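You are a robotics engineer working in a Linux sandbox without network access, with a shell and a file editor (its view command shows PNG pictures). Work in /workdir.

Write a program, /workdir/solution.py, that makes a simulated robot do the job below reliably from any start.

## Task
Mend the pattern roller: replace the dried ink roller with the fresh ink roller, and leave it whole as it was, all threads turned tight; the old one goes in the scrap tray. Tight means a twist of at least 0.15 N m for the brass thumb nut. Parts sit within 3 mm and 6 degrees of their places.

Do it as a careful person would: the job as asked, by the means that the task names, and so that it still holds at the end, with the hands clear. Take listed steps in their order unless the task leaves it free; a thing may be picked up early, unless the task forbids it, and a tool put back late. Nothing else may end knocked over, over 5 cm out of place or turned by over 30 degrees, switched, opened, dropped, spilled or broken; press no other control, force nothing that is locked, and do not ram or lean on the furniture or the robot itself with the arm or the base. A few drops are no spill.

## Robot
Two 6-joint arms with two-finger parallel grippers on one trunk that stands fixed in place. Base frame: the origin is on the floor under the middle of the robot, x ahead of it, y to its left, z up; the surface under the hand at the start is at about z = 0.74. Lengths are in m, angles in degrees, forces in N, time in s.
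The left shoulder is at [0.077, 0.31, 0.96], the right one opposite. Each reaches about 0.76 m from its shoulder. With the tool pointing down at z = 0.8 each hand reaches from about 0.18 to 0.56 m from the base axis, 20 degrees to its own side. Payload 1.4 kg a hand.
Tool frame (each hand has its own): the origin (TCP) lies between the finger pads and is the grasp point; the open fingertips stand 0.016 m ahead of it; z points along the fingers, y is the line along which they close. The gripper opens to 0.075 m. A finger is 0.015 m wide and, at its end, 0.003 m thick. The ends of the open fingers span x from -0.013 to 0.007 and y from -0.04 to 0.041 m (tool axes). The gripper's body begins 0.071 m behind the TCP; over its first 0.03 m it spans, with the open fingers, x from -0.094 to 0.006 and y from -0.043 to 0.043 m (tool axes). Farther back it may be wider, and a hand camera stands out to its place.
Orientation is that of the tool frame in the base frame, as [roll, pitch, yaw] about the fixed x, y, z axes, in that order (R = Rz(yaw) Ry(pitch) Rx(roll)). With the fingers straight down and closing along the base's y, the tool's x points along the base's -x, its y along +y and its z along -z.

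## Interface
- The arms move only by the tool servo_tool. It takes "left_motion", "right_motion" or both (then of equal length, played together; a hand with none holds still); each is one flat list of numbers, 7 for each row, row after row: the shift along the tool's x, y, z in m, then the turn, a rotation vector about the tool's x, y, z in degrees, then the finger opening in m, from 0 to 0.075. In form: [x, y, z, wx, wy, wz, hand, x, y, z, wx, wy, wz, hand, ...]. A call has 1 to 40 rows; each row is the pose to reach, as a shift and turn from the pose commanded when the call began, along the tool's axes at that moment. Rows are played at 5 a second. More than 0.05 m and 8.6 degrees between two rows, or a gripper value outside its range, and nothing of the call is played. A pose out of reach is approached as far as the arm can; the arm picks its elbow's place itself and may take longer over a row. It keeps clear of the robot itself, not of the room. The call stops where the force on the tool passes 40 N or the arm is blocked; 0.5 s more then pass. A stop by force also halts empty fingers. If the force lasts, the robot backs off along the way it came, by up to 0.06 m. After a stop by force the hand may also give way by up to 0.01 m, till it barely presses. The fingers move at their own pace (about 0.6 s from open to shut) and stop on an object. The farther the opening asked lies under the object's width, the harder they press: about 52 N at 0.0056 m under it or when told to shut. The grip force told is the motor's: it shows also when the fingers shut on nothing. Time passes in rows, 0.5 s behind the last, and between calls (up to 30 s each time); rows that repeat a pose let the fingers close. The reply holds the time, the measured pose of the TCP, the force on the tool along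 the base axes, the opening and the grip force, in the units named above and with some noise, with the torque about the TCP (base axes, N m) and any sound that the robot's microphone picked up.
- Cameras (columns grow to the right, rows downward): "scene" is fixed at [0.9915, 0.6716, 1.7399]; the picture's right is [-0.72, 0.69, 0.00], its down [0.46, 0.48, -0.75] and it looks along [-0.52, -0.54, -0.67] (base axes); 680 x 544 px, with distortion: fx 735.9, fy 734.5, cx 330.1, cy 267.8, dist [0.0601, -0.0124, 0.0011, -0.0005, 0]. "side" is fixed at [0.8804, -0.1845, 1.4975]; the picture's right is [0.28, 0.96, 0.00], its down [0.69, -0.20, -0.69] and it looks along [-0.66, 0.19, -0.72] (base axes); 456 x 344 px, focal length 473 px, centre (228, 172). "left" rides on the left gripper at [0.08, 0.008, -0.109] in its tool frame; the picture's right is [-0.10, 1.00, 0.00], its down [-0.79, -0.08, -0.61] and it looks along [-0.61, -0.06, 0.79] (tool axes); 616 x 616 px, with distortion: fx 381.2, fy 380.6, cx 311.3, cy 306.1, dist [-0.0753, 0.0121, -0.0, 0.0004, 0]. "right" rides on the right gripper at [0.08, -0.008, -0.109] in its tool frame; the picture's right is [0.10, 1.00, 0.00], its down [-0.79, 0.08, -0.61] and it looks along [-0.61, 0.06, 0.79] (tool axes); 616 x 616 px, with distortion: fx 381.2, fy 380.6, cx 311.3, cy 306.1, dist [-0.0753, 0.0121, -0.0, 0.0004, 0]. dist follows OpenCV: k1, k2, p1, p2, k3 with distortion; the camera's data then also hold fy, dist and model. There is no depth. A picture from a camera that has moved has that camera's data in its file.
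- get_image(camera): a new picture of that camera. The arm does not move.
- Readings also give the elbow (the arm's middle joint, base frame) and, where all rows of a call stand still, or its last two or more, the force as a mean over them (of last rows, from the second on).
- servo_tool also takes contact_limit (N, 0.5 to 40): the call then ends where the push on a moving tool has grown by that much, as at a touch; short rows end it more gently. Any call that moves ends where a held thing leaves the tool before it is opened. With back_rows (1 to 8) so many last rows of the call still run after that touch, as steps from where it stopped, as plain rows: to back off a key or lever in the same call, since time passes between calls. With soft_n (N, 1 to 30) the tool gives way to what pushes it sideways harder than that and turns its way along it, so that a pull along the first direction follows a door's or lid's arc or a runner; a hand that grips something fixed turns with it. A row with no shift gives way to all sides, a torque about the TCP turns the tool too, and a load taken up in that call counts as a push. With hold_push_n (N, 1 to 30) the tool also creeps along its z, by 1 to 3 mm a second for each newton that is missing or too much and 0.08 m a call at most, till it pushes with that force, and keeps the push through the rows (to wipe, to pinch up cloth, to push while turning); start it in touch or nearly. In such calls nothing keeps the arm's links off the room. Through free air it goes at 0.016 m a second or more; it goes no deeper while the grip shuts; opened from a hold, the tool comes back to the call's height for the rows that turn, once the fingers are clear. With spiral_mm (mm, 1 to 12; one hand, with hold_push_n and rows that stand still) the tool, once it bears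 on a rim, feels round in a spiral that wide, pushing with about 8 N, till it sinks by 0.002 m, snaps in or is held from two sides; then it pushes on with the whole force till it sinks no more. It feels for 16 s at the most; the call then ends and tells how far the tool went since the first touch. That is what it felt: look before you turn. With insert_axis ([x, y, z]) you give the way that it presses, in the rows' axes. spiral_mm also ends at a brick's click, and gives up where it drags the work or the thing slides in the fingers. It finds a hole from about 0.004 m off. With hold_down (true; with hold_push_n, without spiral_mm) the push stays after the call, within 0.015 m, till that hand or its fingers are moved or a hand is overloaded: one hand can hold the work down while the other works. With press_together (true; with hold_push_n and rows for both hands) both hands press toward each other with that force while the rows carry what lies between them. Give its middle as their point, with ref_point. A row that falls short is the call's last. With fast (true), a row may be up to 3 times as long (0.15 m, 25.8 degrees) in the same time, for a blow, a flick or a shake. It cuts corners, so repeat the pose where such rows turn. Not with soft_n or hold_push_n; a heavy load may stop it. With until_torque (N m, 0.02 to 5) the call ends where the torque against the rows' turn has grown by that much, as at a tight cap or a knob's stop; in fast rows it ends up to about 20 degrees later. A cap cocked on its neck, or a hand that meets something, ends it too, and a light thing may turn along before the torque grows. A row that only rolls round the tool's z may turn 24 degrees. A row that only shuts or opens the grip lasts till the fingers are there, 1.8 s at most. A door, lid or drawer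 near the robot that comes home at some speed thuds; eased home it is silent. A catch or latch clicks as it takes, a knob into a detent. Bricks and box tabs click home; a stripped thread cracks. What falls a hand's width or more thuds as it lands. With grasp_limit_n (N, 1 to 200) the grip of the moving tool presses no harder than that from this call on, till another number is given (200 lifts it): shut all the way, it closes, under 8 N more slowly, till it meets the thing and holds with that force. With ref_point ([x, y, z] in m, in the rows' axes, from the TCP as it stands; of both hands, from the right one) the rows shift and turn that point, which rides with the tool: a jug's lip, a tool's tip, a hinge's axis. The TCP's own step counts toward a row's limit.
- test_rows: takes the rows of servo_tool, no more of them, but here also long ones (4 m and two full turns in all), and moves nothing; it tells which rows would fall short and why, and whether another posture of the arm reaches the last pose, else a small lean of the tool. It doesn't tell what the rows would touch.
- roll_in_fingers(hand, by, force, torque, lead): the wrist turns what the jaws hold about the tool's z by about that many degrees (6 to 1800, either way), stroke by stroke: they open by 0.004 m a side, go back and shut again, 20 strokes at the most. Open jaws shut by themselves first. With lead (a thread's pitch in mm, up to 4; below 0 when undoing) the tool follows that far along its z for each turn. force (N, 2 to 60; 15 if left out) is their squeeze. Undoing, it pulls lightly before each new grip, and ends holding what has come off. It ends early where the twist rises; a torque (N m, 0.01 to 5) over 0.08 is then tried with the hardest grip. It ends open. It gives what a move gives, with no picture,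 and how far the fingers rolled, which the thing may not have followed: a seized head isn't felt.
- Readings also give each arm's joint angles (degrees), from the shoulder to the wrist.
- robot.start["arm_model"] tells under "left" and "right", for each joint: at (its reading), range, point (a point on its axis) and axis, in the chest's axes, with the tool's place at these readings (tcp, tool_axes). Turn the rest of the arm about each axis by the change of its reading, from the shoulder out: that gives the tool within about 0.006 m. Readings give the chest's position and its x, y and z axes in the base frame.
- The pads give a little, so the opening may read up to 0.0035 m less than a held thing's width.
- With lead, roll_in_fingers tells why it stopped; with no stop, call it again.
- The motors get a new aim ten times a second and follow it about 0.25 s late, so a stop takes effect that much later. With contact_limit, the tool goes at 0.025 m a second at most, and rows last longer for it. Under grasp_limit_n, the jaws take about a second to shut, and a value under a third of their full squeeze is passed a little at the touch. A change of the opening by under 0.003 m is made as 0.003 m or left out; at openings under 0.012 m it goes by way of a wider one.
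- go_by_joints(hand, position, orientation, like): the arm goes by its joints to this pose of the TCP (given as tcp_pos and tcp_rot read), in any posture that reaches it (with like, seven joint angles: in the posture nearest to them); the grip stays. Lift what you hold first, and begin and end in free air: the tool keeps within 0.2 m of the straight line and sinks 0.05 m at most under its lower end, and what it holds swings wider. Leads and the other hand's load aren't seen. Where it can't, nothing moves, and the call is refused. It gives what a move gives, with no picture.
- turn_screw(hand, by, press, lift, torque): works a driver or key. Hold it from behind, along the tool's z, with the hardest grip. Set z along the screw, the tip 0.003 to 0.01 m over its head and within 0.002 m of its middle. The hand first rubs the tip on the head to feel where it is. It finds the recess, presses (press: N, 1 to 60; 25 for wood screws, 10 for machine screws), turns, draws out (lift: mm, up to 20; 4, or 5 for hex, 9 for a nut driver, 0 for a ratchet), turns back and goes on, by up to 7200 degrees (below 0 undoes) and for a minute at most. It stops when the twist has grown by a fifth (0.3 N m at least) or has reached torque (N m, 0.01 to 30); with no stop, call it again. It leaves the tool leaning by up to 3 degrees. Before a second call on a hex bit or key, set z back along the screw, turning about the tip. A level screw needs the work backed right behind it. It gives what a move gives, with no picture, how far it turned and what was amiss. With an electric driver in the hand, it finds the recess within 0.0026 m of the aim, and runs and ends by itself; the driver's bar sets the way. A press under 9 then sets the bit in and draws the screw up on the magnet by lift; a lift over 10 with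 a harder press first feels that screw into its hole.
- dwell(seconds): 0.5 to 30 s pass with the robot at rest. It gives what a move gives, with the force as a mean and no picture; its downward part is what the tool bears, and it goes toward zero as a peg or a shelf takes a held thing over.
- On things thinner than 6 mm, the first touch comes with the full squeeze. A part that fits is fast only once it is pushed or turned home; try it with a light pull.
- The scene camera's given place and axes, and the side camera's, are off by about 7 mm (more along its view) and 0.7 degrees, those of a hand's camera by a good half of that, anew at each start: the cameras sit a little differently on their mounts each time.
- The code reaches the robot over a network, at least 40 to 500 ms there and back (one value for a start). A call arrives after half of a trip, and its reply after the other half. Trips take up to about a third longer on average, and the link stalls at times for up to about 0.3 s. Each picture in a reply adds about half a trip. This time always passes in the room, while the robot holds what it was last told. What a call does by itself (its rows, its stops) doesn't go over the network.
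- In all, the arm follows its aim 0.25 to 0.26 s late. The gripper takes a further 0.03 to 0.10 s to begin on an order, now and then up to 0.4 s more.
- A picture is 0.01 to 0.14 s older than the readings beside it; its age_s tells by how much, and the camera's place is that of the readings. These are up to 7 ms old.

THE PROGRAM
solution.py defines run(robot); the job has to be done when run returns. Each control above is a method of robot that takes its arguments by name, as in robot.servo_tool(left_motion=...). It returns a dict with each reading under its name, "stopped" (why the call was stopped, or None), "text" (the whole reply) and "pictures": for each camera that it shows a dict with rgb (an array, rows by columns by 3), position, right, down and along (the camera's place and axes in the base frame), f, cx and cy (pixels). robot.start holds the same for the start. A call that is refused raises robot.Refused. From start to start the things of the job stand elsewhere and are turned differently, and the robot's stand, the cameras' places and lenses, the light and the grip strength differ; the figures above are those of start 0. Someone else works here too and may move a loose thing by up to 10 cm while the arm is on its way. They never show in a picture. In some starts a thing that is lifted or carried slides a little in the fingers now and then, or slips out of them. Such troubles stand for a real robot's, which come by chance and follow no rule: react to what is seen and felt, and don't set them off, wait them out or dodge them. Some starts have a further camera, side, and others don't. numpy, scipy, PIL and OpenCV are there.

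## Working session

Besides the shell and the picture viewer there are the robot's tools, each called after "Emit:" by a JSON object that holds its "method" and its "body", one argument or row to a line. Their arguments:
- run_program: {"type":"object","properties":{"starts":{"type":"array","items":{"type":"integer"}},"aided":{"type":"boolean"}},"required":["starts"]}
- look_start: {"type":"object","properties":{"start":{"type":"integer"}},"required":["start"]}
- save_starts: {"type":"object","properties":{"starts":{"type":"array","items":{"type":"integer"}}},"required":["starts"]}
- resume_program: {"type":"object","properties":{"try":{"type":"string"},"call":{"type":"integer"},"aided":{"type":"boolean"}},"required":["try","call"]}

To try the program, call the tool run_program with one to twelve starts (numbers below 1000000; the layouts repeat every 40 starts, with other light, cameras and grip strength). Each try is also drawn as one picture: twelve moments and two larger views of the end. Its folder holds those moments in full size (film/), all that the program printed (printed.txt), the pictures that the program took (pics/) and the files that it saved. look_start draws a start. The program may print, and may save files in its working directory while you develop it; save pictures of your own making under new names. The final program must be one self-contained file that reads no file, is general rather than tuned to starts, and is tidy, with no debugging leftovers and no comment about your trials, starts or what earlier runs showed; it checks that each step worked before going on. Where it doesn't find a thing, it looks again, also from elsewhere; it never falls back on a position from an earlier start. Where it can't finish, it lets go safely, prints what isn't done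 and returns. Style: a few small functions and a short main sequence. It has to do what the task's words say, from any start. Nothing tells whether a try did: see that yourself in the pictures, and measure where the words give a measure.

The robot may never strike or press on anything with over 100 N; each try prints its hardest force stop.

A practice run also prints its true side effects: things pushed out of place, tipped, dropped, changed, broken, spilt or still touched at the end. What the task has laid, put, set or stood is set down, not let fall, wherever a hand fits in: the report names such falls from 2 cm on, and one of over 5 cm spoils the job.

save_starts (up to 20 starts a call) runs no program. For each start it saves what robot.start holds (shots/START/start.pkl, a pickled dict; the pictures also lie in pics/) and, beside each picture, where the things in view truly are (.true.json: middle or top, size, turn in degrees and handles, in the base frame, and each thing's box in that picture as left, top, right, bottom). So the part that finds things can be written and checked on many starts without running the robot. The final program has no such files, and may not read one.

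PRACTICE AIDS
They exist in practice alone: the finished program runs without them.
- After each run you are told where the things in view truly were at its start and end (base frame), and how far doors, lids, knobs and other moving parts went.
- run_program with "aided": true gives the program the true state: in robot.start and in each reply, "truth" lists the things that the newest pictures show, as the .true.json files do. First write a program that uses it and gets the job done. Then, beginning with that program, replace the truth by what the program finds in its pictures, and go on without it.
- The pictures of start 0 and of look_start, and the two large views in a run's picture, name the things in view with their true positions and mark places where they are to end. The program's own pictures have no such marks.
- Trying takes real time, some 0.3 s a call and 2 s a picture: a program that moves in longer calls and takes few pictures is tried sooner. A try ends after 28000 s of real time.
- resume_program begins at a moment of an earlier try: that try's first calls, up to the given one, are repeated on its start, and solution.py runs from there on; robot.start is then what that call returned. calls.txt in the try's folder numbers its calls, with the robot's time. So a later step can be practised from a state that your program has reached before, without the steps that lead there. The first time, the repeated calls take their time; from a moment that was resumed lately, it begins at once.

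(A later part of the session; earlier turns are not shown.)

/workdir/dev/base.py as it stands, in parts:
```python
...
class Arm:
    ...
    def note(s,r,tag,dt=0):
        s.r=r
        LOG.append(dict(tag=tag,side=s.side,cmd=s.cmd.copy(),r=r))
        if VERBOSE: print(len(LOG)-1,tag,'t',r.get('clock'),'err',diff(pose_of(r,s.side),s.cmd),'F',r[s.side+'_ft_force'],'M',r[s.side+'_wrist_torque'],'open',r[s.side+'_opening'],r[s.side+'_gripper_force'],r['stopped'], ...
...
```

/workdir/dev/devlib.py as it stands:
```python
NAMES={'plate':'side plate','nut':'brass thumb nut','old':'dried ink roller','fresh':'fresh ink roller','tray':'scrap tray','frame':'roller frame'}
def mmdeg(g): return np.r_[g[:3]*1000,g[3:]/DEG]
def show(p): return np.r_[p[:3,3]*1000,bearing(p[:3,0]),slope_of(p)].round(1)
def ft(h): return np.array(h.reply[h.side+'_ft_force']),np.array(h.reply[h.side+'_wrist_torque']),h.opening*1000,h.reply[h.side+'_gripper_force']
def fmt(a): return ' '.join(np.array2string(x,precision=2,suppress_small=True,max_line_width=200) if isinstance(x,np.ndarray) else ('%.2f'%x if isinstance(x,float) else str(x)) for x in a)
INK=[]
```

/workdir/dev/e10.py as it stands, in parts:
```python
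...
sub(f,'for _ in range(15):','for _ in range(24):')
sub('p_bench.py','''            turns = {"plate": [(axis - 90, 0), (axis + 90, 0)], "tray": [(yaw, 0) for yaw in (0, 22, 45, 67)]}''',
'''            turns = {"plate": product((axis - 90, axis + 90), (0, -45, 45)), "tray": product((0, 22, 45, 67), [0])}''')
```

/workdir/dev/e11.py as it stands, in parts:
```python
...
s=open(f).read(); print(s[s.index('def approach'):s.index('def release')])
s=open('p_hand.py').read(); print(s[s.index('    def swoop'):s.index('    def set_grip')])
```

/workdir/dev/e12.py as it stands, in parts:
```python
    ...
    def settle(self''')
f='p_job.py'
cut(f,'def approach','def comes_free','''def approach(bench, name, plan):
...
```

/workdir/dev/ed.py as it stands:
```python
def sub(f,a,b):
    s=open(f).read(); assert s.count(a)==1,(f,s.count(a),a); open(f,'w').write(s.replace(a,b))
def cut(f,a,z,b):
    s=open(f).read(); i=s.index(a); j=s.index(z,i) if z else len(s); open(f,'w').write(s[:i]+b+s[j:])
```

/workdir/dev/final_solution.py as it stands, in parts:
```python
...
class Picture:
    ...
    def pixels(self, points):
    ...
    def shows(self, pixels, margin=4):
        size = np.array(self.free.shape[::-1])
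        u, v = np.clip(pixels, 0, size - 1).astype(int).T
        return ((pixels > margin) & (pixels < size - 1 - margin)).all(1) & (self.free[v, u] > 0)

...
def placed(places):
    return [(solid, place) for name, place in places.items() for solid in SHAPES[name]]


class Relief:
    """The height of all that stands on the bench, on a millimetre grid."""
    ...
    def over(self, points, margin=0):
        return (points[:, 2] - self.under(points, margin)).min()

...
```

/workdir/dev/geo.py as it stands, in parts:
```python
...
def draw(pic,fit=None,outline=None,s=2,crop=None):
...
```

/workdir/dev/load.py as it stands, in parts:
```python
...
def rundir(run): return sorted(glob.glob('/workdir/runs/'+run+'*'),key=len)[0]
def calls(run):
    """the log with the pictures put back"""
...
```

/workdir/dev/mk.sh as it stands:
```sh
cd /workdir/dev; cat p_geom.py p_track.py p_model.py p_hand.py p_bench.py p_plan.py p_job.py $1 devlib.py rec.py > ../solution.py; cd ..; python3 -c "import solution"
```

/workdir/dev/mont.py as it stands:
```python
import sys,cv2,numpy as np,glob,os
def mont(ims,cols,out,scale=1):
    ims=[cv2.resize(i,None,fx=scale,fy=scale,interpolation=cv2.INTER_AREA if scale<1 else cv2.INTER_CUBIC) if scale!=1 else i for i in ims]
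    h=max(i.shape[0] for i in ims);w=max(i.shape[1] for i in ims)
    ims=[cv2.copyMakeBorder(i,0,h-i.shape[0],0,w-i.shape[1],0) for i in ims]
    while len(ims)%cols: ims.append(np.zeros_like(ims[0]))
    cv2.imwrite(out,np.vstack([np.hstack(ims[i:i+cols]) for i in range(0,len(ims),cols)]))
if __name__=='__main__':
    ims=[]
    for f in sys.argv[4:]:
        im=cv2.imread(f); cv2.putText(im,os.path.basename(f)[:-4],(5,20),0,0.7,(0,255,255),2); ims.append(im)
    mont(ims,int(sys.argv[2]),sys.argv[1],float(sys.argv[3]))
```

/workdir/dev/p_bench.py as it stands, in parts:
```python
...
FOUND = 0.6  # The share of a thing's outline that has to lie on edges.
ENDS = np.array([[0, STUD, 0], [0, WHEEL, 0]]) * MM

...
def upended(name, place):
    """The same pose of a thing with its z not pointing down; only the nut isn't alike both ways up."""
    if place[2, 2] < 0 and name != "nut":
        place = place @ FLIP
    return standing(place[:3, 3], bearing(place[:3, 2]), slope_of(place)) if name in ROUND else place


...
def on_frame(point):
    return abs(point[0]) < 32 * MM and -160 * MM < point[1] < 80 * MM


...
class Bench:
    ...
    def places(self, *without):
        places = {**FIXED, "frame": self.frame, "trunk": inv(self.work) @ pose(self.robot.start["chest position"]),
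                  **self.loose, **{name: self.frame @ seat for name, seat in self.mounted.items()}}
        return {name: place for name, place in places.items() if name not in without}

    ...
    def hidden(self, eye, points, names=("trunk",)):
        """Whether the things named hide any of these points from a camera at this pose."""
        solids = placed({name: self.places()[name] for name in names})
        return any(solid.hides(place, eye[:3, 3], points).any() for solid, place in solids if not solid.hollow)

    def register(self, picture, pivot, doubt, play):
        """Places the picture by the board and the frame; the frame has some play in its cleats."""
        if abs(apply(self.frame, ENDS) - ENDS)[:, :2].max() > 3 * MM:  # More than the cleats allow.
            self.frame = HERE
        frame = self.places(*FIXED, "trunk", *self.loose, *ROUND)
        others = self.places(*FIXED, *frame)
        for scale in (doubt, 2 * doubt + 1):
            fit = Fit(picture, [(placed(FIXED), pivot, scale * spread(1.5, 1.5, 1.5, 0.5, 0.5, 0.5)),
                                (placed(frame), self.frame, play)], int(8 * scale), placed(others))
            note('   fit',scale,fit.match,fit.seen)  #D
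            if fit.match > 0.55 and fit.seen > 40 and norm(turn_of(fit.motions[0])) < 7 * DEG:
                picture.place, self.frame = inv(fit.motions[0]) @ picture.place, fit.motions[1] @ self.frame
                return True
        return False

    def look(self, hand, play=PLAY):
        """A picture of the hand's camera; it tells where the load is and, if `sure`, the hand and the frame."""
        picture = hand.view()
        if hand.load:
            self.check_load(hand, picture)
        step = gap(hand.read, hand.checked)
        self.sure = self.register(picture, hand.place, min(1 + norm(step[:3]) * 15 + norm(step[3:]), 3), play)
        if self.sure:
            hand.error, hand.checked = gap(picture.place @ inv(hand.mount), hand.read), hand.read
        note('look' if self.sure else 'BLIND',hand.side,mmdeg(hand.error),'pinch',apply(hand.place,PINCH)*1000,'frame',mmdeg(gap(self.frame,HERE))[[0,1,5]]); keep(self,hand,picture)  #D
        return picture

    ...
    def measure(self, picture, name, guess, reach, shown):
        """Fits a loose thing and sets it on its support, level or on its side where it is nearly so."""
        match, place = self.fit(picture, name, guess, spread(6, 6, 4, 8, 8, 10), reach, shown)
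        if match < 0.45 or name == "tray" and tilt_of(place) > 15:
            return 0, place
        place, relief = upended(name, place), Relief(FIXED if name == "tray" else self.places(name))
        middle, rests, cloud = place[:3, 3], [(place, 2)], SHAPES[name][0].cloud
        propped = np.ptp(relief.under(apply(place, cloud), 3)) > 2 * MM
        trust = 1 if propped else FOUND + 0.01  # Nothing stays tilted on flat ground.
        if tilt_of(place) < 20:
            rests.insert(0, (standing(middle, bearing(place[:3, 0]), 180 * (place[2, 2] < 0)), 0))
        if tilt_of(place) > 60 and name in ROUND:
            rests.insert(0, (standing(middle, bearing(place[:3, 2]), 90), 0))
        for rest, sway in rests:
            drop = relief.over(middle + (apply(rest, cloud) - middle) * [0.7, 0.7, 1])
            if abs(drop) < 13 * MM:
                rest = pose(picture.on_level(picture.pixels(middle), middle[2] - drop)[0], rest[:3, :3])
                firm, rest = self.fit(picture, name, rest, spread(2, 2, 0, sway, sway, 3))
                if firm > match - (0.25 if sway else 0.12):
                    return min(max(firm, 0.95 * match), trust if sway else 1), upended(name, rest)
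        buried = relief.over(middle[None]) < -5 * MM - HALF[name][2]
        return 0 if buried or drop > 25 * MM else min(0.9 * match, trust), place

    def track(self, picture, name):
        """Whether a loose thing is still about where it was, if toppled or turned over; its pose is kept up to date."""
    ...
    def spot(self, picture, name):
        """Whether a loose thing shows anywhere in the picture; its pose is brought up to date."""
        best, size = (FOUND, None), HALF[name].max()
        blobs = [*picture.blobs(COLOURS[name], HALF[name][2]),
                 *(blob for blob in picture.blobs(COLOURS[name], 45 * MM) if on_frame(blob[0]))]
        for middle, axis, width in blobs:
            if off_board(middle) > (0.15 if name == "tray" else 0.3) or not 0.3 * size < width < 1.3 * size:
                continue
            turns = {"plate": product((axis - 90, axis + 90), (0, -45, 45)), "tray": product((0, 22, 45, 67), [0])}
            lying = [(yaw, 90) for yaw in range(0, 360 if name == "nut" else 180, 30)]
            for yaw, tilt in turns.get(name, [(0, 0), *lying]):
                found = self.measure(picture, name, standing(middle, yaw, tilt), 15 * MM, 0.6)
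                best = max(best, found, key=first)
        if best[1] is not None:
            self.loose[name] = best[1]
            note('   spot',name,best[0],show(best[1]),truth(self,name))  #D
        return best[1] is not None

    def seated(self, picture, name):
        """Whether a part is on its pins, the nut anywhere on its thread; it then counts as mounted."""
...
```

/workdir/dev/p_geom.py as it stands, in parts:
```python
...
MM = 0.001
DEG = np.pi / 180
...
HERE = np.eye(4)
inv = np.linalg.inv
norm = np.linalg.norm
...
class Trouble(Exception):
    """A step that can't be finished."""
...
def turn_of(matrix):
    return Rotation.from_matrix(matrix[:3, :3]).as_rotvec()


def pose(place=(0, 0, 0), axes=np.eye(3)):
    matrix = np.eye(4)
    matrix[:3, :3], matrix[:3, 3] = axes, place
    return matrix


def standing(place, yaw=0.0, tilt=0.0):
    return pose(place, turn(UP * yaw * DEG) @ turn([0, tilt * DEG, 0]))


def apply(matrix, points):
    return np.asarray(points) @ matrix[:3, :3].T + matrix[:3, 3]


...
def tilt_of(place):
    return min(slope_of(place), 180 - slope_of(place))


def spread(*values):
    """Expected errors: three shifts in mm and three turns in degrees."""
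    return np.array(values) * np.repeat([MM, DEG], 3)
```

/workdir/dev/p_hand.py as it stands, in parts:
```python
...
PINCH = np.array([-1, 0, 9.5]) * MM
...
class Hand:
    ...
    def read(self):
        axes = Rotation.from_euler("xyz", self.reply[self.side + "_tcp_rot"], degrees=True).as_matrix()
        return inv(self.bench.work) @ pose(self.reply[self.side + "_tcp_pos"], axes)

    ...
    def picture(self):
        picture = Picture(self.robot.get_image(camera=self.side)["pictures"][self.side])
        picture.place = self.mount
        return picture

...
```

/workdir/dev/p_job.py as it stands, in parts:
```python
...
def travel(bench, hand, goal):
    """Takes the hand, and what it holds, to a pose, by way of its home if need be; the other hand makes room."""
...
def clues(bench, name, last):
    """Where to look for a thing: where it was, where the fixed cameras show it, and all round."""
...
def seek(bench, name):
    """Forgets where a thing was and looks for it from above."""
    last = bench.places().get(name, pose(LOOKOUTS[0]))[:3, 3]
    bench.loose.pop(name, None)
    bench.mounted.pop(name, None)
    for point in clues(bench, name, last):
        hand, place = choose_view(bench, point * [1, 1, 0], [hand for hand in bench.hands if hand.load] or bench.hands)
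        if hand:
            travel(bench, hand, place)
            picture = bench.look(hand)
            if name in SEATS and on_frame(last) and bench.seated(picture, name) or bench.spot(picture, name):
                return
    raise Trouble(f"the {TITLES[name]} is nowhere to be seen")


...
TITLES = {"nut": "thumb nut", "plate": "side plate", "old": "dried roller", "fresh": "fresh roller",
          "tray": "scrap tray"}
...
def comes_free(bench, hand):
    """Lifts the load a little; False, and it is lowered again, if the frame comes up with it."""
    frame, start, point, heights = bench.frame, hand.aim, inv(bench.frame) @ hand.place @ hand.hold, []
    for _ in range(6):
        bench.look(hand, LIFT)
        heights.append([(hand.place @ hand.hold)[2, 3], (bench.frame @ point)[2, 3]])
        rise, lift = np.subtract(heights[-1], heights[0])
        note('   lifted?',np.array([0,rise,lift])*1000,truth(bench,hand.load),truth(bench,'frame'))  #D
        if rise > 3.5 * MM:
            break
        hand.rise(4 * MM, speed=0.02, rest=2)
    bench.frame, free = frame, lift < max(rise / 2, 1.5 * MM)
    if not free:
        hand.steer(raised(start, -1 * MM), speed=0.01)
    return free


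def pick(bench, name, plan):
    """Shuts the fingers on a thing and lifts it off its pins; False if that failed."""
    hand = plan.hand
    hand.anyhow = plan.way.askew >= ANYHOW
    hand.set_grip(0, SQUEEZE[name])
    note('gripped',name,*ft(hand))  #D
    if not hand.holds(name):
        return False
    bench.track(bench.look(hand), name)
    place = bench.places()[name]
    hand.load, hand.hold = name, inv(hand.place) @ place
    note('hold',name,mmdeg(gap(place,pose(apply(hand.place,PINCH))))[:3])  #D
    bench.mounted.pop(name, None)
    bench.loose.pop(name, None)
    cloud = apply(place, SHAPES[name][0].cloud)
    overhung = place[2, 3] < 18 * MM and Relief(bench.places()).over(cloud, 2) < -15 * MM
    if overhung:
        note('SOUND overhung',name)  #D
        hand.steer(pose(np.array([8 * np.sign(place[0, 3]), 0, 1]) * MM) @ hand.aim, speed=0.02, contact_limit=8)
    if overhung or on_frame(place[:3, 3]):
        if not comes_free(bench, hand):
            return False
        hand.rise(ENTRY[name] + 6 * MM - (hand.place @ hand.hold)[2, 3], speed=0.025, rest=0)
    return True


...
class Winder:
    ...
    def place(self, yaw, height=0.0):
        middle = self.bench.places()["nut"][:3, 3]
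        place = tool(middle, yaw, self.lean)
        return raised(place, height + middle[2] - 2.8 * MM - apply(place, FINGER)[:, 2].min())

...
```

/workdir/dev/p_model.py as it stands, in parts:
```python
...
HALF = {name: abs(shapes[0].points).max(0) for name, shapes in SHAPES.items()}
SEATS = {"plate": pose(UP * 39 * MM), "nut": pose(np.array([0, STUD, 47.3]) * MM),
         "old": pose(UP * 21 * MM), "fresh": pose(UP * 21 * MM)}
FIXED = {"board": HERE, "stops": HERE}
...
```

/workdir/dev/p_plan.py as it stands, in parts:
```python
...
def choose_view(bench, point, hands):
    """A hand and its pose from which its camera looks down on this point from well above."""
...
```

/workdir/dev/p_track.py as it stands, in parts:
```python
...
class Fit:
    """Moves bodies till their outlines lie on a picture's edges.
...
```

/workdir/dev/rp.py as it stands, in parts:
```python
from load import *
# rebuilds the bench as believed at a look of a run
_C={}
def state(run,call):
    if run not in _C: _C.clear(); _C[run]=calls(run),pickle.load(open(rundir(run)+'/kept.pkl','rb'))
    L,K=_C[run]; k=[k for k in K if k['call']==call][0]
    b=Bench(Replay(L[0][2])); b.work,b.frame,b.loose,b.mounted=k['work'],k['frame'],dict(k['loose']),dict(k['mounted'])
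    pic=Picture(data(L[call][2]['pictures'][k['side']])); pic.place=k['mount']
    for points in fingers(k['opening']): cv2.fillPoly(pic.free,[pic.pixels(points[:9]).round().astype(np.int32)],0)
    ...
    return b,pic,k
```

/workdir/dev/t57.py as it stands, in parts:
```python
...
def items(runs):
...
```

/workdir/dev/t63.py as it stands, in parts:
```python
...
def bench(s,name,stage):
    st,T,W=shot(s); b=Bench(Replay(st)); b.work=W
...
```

View /workdir/v/m.png

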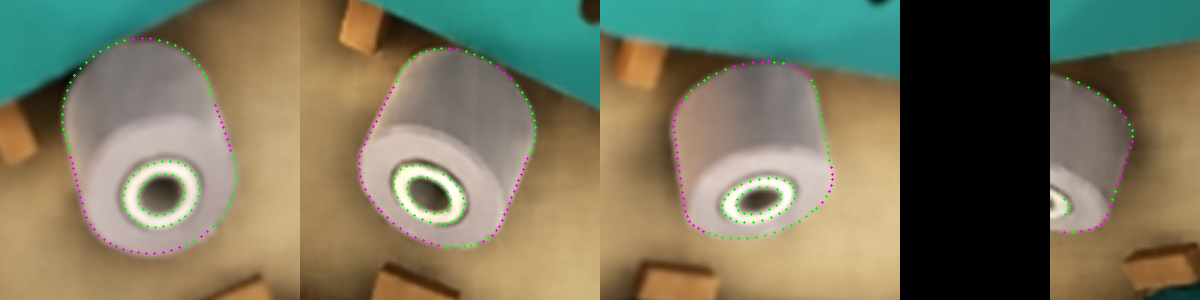

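```bash
cd /workdir/dev; cat > e.py <<'E'
from ed import *
cut('p_bench.py','''        for scale in (doubt, 2 * doubt + 1):''','''    def look(self''','''        bodies, fits = [(placed(frame), self.frame, play)], []
        for scale in (doubt, 2 * doubt + 1):
            fits.append(Fit(picture, [(placed(FIXED), pivot, scale * spread(1.5, 1.5, 1.5, 0.5, 0.5, 0.5)), *bodies],
                            int(8 * scale), placed(others)))
            fit = max(fits, key=lambda fit: fit.match * (fit.seen > 40))
            note('   fit',scale,fit.match,fit.seen)  #D
            if fit.match > FOUND:
                break
        sure = fit.match > 0.5 and fit.seen > 40 and norm(turn_of(fit.motions[0])) < 7 * DEG
        if sure:
            picture.place, self.frame = inv(fit.motions[0]) @ picture.place, fit.motions[1] @ self.frame
        return sure

''')
sub('p_bench.py','''Relief(FIXED if name == "tray" else self.places(name))''','''GROUND if name == "tray" else Relief(self.places(name))''')
sub('p_bench.py','''upended(name, rest)
        buried = relief.over(middle[None]) < -5 * MM - HALF[name][2]
''','''upended(name, rest)
                if not propped and not sway:
                    return min(0.9 * match, trust), upended(name, rest)
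        buried = GROUND.over(middle[None]) < 0 or relief.over(middle[None]) < -5 * MM - HALF[name][2]
''')
sub('p_bench.py','''            for yaw, tilt in turns.get(name, [(0, 0), *lying]):''','''            for yaw, tilt in turns.get(name, [(0, 0), *lying, *product(range(0, 360, 72), [35])]):''')
sub('p_bench.py','''ENDS = np.array''','''GROUND = Relief(FIXED)
ENDS = np.array''')
sub('p_job.py','''    """Lifts the load a little; False, and it is lowered again, if the frame comes up with it."""''','''    """Lifts the load a little; False, and it is lowered again, if it sticks or the frame comes up with it."""''')
sub('p_job.py','''frame, lift < max(rise / 2, 1.5 * MM)''','''frame, rise > 2 * MM and lift < max(rise / 2, 1.5 * MM)''')
sub('p_job.py','''    if overhung or on_frame(place[:3, 3]):''','''    if overhung or hand.anyhow or on_frame(place[:3, 3]):''')
E
python3 e.py; cat > t71.py <<'E'
# spot from scratch against truth:  t71.py OLD|NEW
from rp import *
import random
if sys.argv[1]=='OLD': exec(compile(open('bak7/p_bench.py').read(),'old','exec')); import rp; rp.Bench=Bench
res={}
for d in sorted(glob.glob('/workdir/runs/02[589]*')+glob.glob('/workdir/runs/03[13]*')):
    run=os.path.basename(d)
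    if not os.path.exists(d+'/kept.pkl'): continue
    L=calls(run); K=pickle.load(open(d+'/kept.pkl','rb'))
    if not L[0][2].get('truth'): continue
    c=[x for x in L[0][2]['truth'] if x['name']=='pattern roller board'][0]['centre']; W=np.array([c[0]+.06,c[1]+.051,.749])
    ks=[k for k in K if apply(k['tcp'],PINCH)[2]>.09 and not k['load'] and not (run=='033_start0' and k['call']>266)]
    random.seed(1); 
    for k in random.sample(ks,min(len(ks),7)):
        T={t['name']:t for t in L[k['call']][2].get('truth') or []}
        for name in ('nut','old','plate'):
            t=T.get(NAMES[name])
            if not t or name in k['mounted']: continue
            b,pic,_=state(run,k['call']); b.loose.pop(name,None); true=t['centre']-W
            if name=='old' and norm(true[:2]-b.loose.get('tray',HERE)[:2,3])<.04: continue
            inview=bool(pic.shows(pic.pixels(true[None]),25)[0])
            t0=time.process_time(); ok=b.spot(pic,name); dt=time.process_time()-t0
            e=norm(b.loose[name][:3,3]-true)*1000 if ok else -1; tl=abs(tilt_of(b.loose[name])-min(t['tilt'],180-t['tilt'])) if ok else -1
            res[run,k['call'],name]=(inview,e,tl,t['tilt'],dt)
pickle.dump(res,open('/tmp/spot_%s.pkl'%sys.argv[1],'wb'))
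E
(OMP_NUM_THREADS=1 python3 t71.py OLD > /tmp/o.txt 2>&1 &); OMP_NUM_THREADS=1 timeout 570 python3 t71.py NEW; cat /tmp/o.txt; ls /tmp/spot_*
```

```text
/tmp/spot_NEW.pkl
/tmp/spot_OLD.pkl
```

```bash
cd /workdir/dev; cat > t72.py <<'E'
import pickle,collections,numpy as np
O,N=[pickle.load(open('/tmp/spot_%s.pkl'%k,'rb')) for k in('OLD','NEW')]
def cls(r): return ('miss' if r[0] else 'out') if r[1]<0 else 'ok' if r[1]<7 and r[2]<12 else 'rough' if r[1]<15 else 'PHANTOM'
for R in (O,N): print(collections.Counter((k[2],cls(r)) for k,r in R.items()),np.mean([r[4] for r in R.values()]),max(r[4] for r in R.values()))
for k in N:
    if cls(O[k])!=cls(N[k]) or cls(N[k]) in('PHANTOM','rough','miss'): print(k,cls(O[k]),cls(N[k]),np.round(N[k][1:4],1))
E
python3 t72.py
```

```text
Counter({('nut', 'ok'): 44, ('nut', 'miss'): 26, ('nut', 'rough'): 12, ('plate', 'ok'): 12, ('plate', 'out'): 9, ('old', 'ok'): 7, ('nut', 'out'): 6, ('old', 'miss'): 6, ('old', 'out'): 3, ('plate', 'miss'): 3, ('nut', 'PHANTOM'): 2, ('plate', 'rough'): 1, ('plate', 'PHANTOM'): 1}) 0.7638291294090912 4.679085893
Counter({('nut', 'ok'): 48, ('nut', 'miss'): 21, ('nut', 'rough'): 14, ('plate', 'ok'): 12, ('old', 'ok'): 9, ('plate', 'out'): 9, ('nut', 'out'): 6, ('plate', 'miss'): 4, ('old', 'miss'): 4, ('old', 'out'): 3, ('nut', 'PHANTOM'): 1, ('plate', 'rough'): 1}) 1.11117047925 7.784435852999991
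('025_start0', 274, 'nut') rough ok [0.8 0.  0. ]
('025_start0', 271, 'nut') miss rough [ 3.6 31.8  0. ]
('025_start2', 260, 'nut') ok rough [  4.9  38.  180. ]
('025_start22', 222, 'nut') miss miss [-1 -1  0]
('025_start22', 225, 'nut') miss miss [-1 -1  0]
('025_start22', 195, 'nut') miss miss [-1 -1 90]
('025_start5', 293, 'nut') miss rough [ 2.6 21.4  0. ]
('025_start5', 296, 'nut') miss miss [-1 -1  0]
('025_start5', 269, 'nut') miss rough [ 4.3 34.6  0. ]
('025_start6', 339, 'nut') miss ok [  1.4   0.3 131. ]
('025_start6', 366, 'nut') miss miss [ -1  -1 131]
('025_start6', 359, 'nut') miss ok [  6.9   1.  131. ]
('025_start6', 356, 'nut') miss ok [  1.1   2.2 131. ]
('025_start6', 308, 'nut') PHANTOM PHANTOM [ 95.5  27.4 131. ]
('028_start0', 263, 'nut') rough ok [0.3 0.  0. ]
('028_start0', 260, 'nut') rough rough [ 6.7 57.4  0. ]
('028_start35', 302, 'nut') rough rough [ 3.7 30.8  0. ]
('028_start6', 160, 'nut') miss miss [ -1  -1 180]
('028_start6', 163, 'nut') miss miss [ -1  -1 180]
('028_start6', 165, 'nut') rough rough [  5.   32.3 180. ]
('028_start6', 157, 'nut') miss miss [ -1  -1 180]
('031_start0', 271, 'nut') miss miss [-1 -1  0]
('031_start0', 531, 'nut') miss miss [-1 -1  0]
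('031_start0', 293, 'nut') miss miss [-1 -1  0]
('031_start0', 251, 'nut') ok miss [-1 -1  0]
('031_start0', 467, 'nut') miss miss [-1 -1  0]
('031_start0', 458, 'nut') rough rough [ 7.8 90.   0. ]
('031_start10', 207, 'nut') miss miss [-1 -1  0]
('031_start10', 471, 'plate') rough rough [12.9 16.  54. ]
('031_start10', 642, 'old') miss ok [  1.1   1.4 157. ]
('031_start10', 564, 'plate') PHANTOM miss [-1 -1 54]
('031_start10', 170, 'nut') ok rough [ 5.2 40.3  0. ]
('031_start10', 273, 'nut') miss rough [ 2.2 42.2  0. ]
('031_start14', 473, 'old') miss miss [-1 -1  0]
('031_start14', 166, 'nut') rough rough [ 6.5 57.3  0. ]
('031_start14', 205, 'nut') miss miss [-1 -1  0]
('031_start14', 175, 'nut') miss miss [-1 -1  0]
('031_start14', 458, 'old') miss miss [-1 -1  0]
('031_start14', 422, 'nut') miss miss [-1 -1  0]
('031_start21', 610, 'nut') miss miss [-1 -1  0]
('031_start38', 211, 'nut') rough ok [  1.2   0.9 133. ]
('031_start38', 480, 'plate') miss miss [-1 -1 90]
('031_start38', 152, 'nut') rough ok [  2.2   0.5 126. ]
('031_start38', 205, 'nut') rough ok [  1.5   0.8 133. ]
('031_start38', 453, 'old') miss miss [-1 -1 87]
('031_start38', 453, 'plate') miss miss [-1 -1 90]
('031_start38', 420, 'plate') miss miss [-1 -1 90]
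('033_start0', 165, 'nut') ok rough [  5.2  43.1 180. ]
('033_start0', 254, 'nut') PHANTOM miss [-1 -1  0]
('033_start10', 159, 'nut') rough ok [  1.6   0.  180. ]
('033_start10', 625, 'old') miss ok [  1.    2.5 150. ]
('033_start14', 168, 'nut') miss miss [-1 -1  0]
('033_start14', 616, 'old') miss miss [-1 -1 90]
('033_start14', 181, 'nut') miss miss [-1 -1  0]
('033_start14', 424, 'nut') rough ok [6.3 0.  0. ]
('033_start3', 402, 'nut') ok rough [ 5.9 48.9  0. ]
('033_start3', 170, 'nut') ok rough [  5.4  39.9 180. ]
```

```bash
cd /workdir/dev; cat > t73.py <<'E'
from rp import *
N=pickle.load(open('/tmp/spot_NEW.pkl','rb')); ims=[]; keepers=[]
for (run,call,name),r in N.items():
    if name!='nut' or not r[0] or r[3] not in (0,180): continue
    b,pic,k=state(run,call); L=calls(run) if 0 else __import__('rp')._C[run][0]; b.loose.pop(name,None)
    c=[x for x in L[0][2]['truth'] if x['name']=='pattern roller board'][0]['centre']; W=np.array([c[0]+.06,c[1]+.051,.749])
    t=[t for t in L[call][2]['truth'] if t['name']==NAMES[name]][0]; g=standing(t['centre']-W,0,t['tilt'])
    bad=r[1]<0 or r[2]>12; keepers.append((run,call,g,bad))
    if not bad: continue
    f=Fit(pic,[(placed({name:g}),pose(g[:3,3]),spread(2,2,0,0,0,3))],8,placed(b.places(name,'board')))
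    u=(pic.pixels(g[:3,3])*3).astype(int); im=draw(pic,f,s=3); im=np.pad(im,((100,100),(100,100),(0,0)))[u[1]:u[1]+200,u[0]:u[0]+200].copy()
    cv2.putText(im,'%s %d %.2f'%(run[4:].replace('start','s'),call,f.match),(3,14),0,.5,(255,0,0),1); ims.append(im)
pickle.dump(keepers,open('/tmp/nutcases.pkl','wb'))
while len(ims)%7: ims.append(ims[0]*0)
cv2.imwrite('/workdir/v/m.png',np.vstack([np.hstack(ims[i:i+7]) for i in range(0,len(ims),7)]))
E
python3 t73.py
```

```text
(no output)
```

View /workdir/v/m.png

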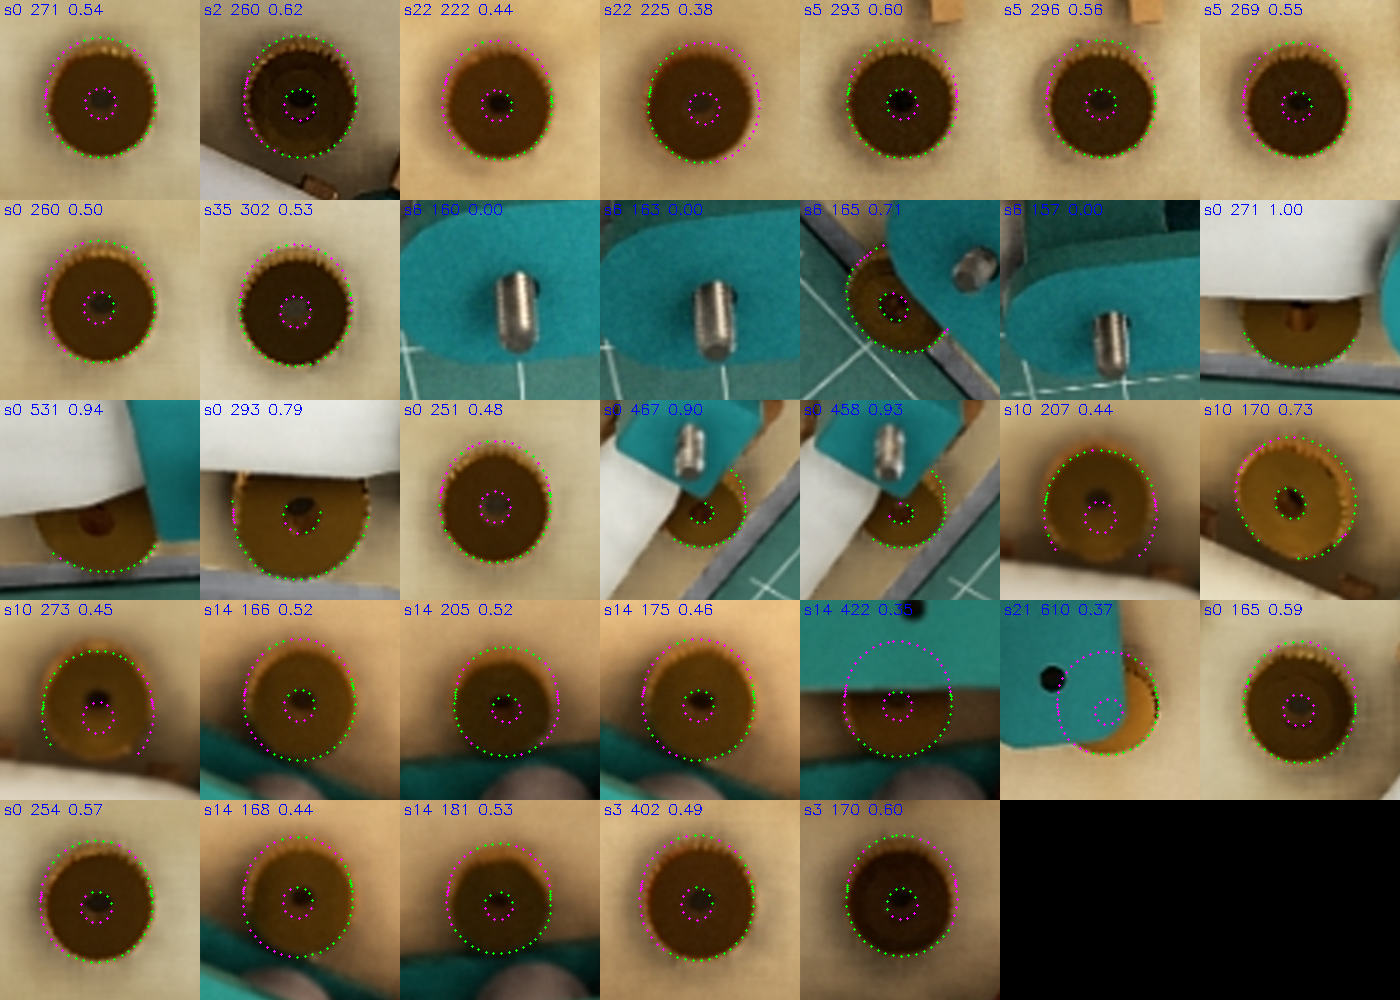

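```bash
cd /workdir/dev; cat > t74.py <<'E'
from load import *
R=[]
for run,call,g,bad in pickle.load(open('/tmp/nutcases.pkl','rb')):
    k=[k for k in pickle.load(open(rundir(run)+'/kept.pkl','rb')) if k['call']==call][0]
    d=k['cam'][:3,3]-g[:3,3]; R.append((round(np.degrees(np.arctan2(norm(d[:2]),d[2]))),'X' if bad else '.',int(norm(d)*1000)))
print(' '.join('%d%s'%r[:2] for r in sorted(R)))
E
python3 t74.py; grep -n "choose_view" p_*.py
```

```text
5. 5. 6. 6. 9. 12. 12. 13. 13X 14. 14. 14. 14X 14X 14X 14X 14X 14X 14X 15. 15. 15. 15. 15. 15. 15. 15X 15X 15X 15X 15X 15X 15X 15X 15X 15X 16. 17X 19. 19X 20. 21X 21X 21X 24. 24X 25. 25. 25. 26. 26. 26X 27. 28X 29. 29. 29X 30. 33X 33X 34X 35. 37. 38. 39. 40. 41. 45X 46X 51X
p_job.py:44:        place = choose_view(bench, point, [hand])[1]
p_job.py:78:        hand, place = choose_view(bench, point / 2, bench.hands)
p_job.py:112:        hand, place = choose_view(bench, point * [1, 1, 0], [hand for hand in bench.hands if hand.load] or bench.hands)
p_job.py:519:    hand, place = choose_view(bench, np.array([0, -30 * MM, 0]), bench.hands)
p_plan.py:170:def choose_view(bench, point, hands):
```

```bash
cd /workdir/dev; cat > e.py <<'E'
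from ed import *
sub('p_plan.py','''def choose_view(bench, point, hands):
    """A hand and its pose from which its camera looks down on this point from well above."""
    for lean, distance in ((0, 0.27), (15, 0.25), (30, 0.25), (-15, 0.3)):
''','''def choose_view(bench, point, hands, slant=0):
    """A hand and its pose, leaning about by `slant`, from which its camera looks down on this point from well above."""
    for lean, distance in sorted(((0, 0.27), (15, 0.25), (30, 0.25), (-15, 0.3)), key=lambda way: abs(way[0] - slant)):
''')
cut('p_job.py','''    for point in clues(bench, name, last):''','''    raise Trouble(f"the {TITLES[name]} is nowhere''','''    hands = [hand for hand in bench.hands if hand.load] or bench.hands
    for point in clues(bench, name, last):
        for slant in (15, 0):  # Outlines are clearer at a slant; from straight above less is hidden.
            hand, place = choose_view(bench, point * [1, 1, 0], hands, slant)
            if hand:
                travel(bench, hand, place)
                picture = bench.look(hand)
                if name in SEATS and on_frame(last) and bench.seated(picture, name) or bench.spot(picture, name):
                    return
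''')
sub('p_plan.py','''key=lambda way: abs(way[0] - slant)):''','''key=lambda way: abs(way[0] - slant)):''')
E
python3 e.py; sed -i 's/(0, 0.27), (15, 0.25), (30, 0.25), (-15, 0.3)), key=lambda way: abs(way\[0\] - slant))/(0, 0.27), (15, 0.25), (30, 0.25), (-15, 0.3)), key=lambda way: abs(way[0] - slant))/' p_plan.py; python3 - <<'E'
for s in (0,15): print(sorted(((0, 0.27), (15, 0.25), (30, 0.25), (-15, 0.3)), key=lambda way: abs(way[0] - s)))
E
```

```text
[(0, 0.27), (15, 0.25), (-15, 0.3), (30, 0.25)]
[(15, 0.25), (0, 0.27), (30, 0.25), (-15, 0.3)]
```

```bash
cd /workdir/dev; sed -i 's/key=lambda way: abs(way\[0\] - slant))/key=lambda way: way[0] != slant)/; s/leaning about by `slant`, from which its camera looks down on this point from well above/if possible leaning by `slant`, from which its camera looks down on this point/' p_plan.py; grep -n "slant" p_plan.py; sh mk.sh x_awk.py; python3 -c "import ast;ast.parse(open('/workdir/solution.py').read())"
```

```text
170:def choose_view(bench, point, hands, slant=0):
171:    """A hand and its pose, if possible leaning by `slant`, from which its camera looks down on this point."""
172:    for lean, distance in sorted(((0, 0.27), (15, 0.25), (30, 0.25), (-15, 0.3)), key=lambda way: way[0] != slant):
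```

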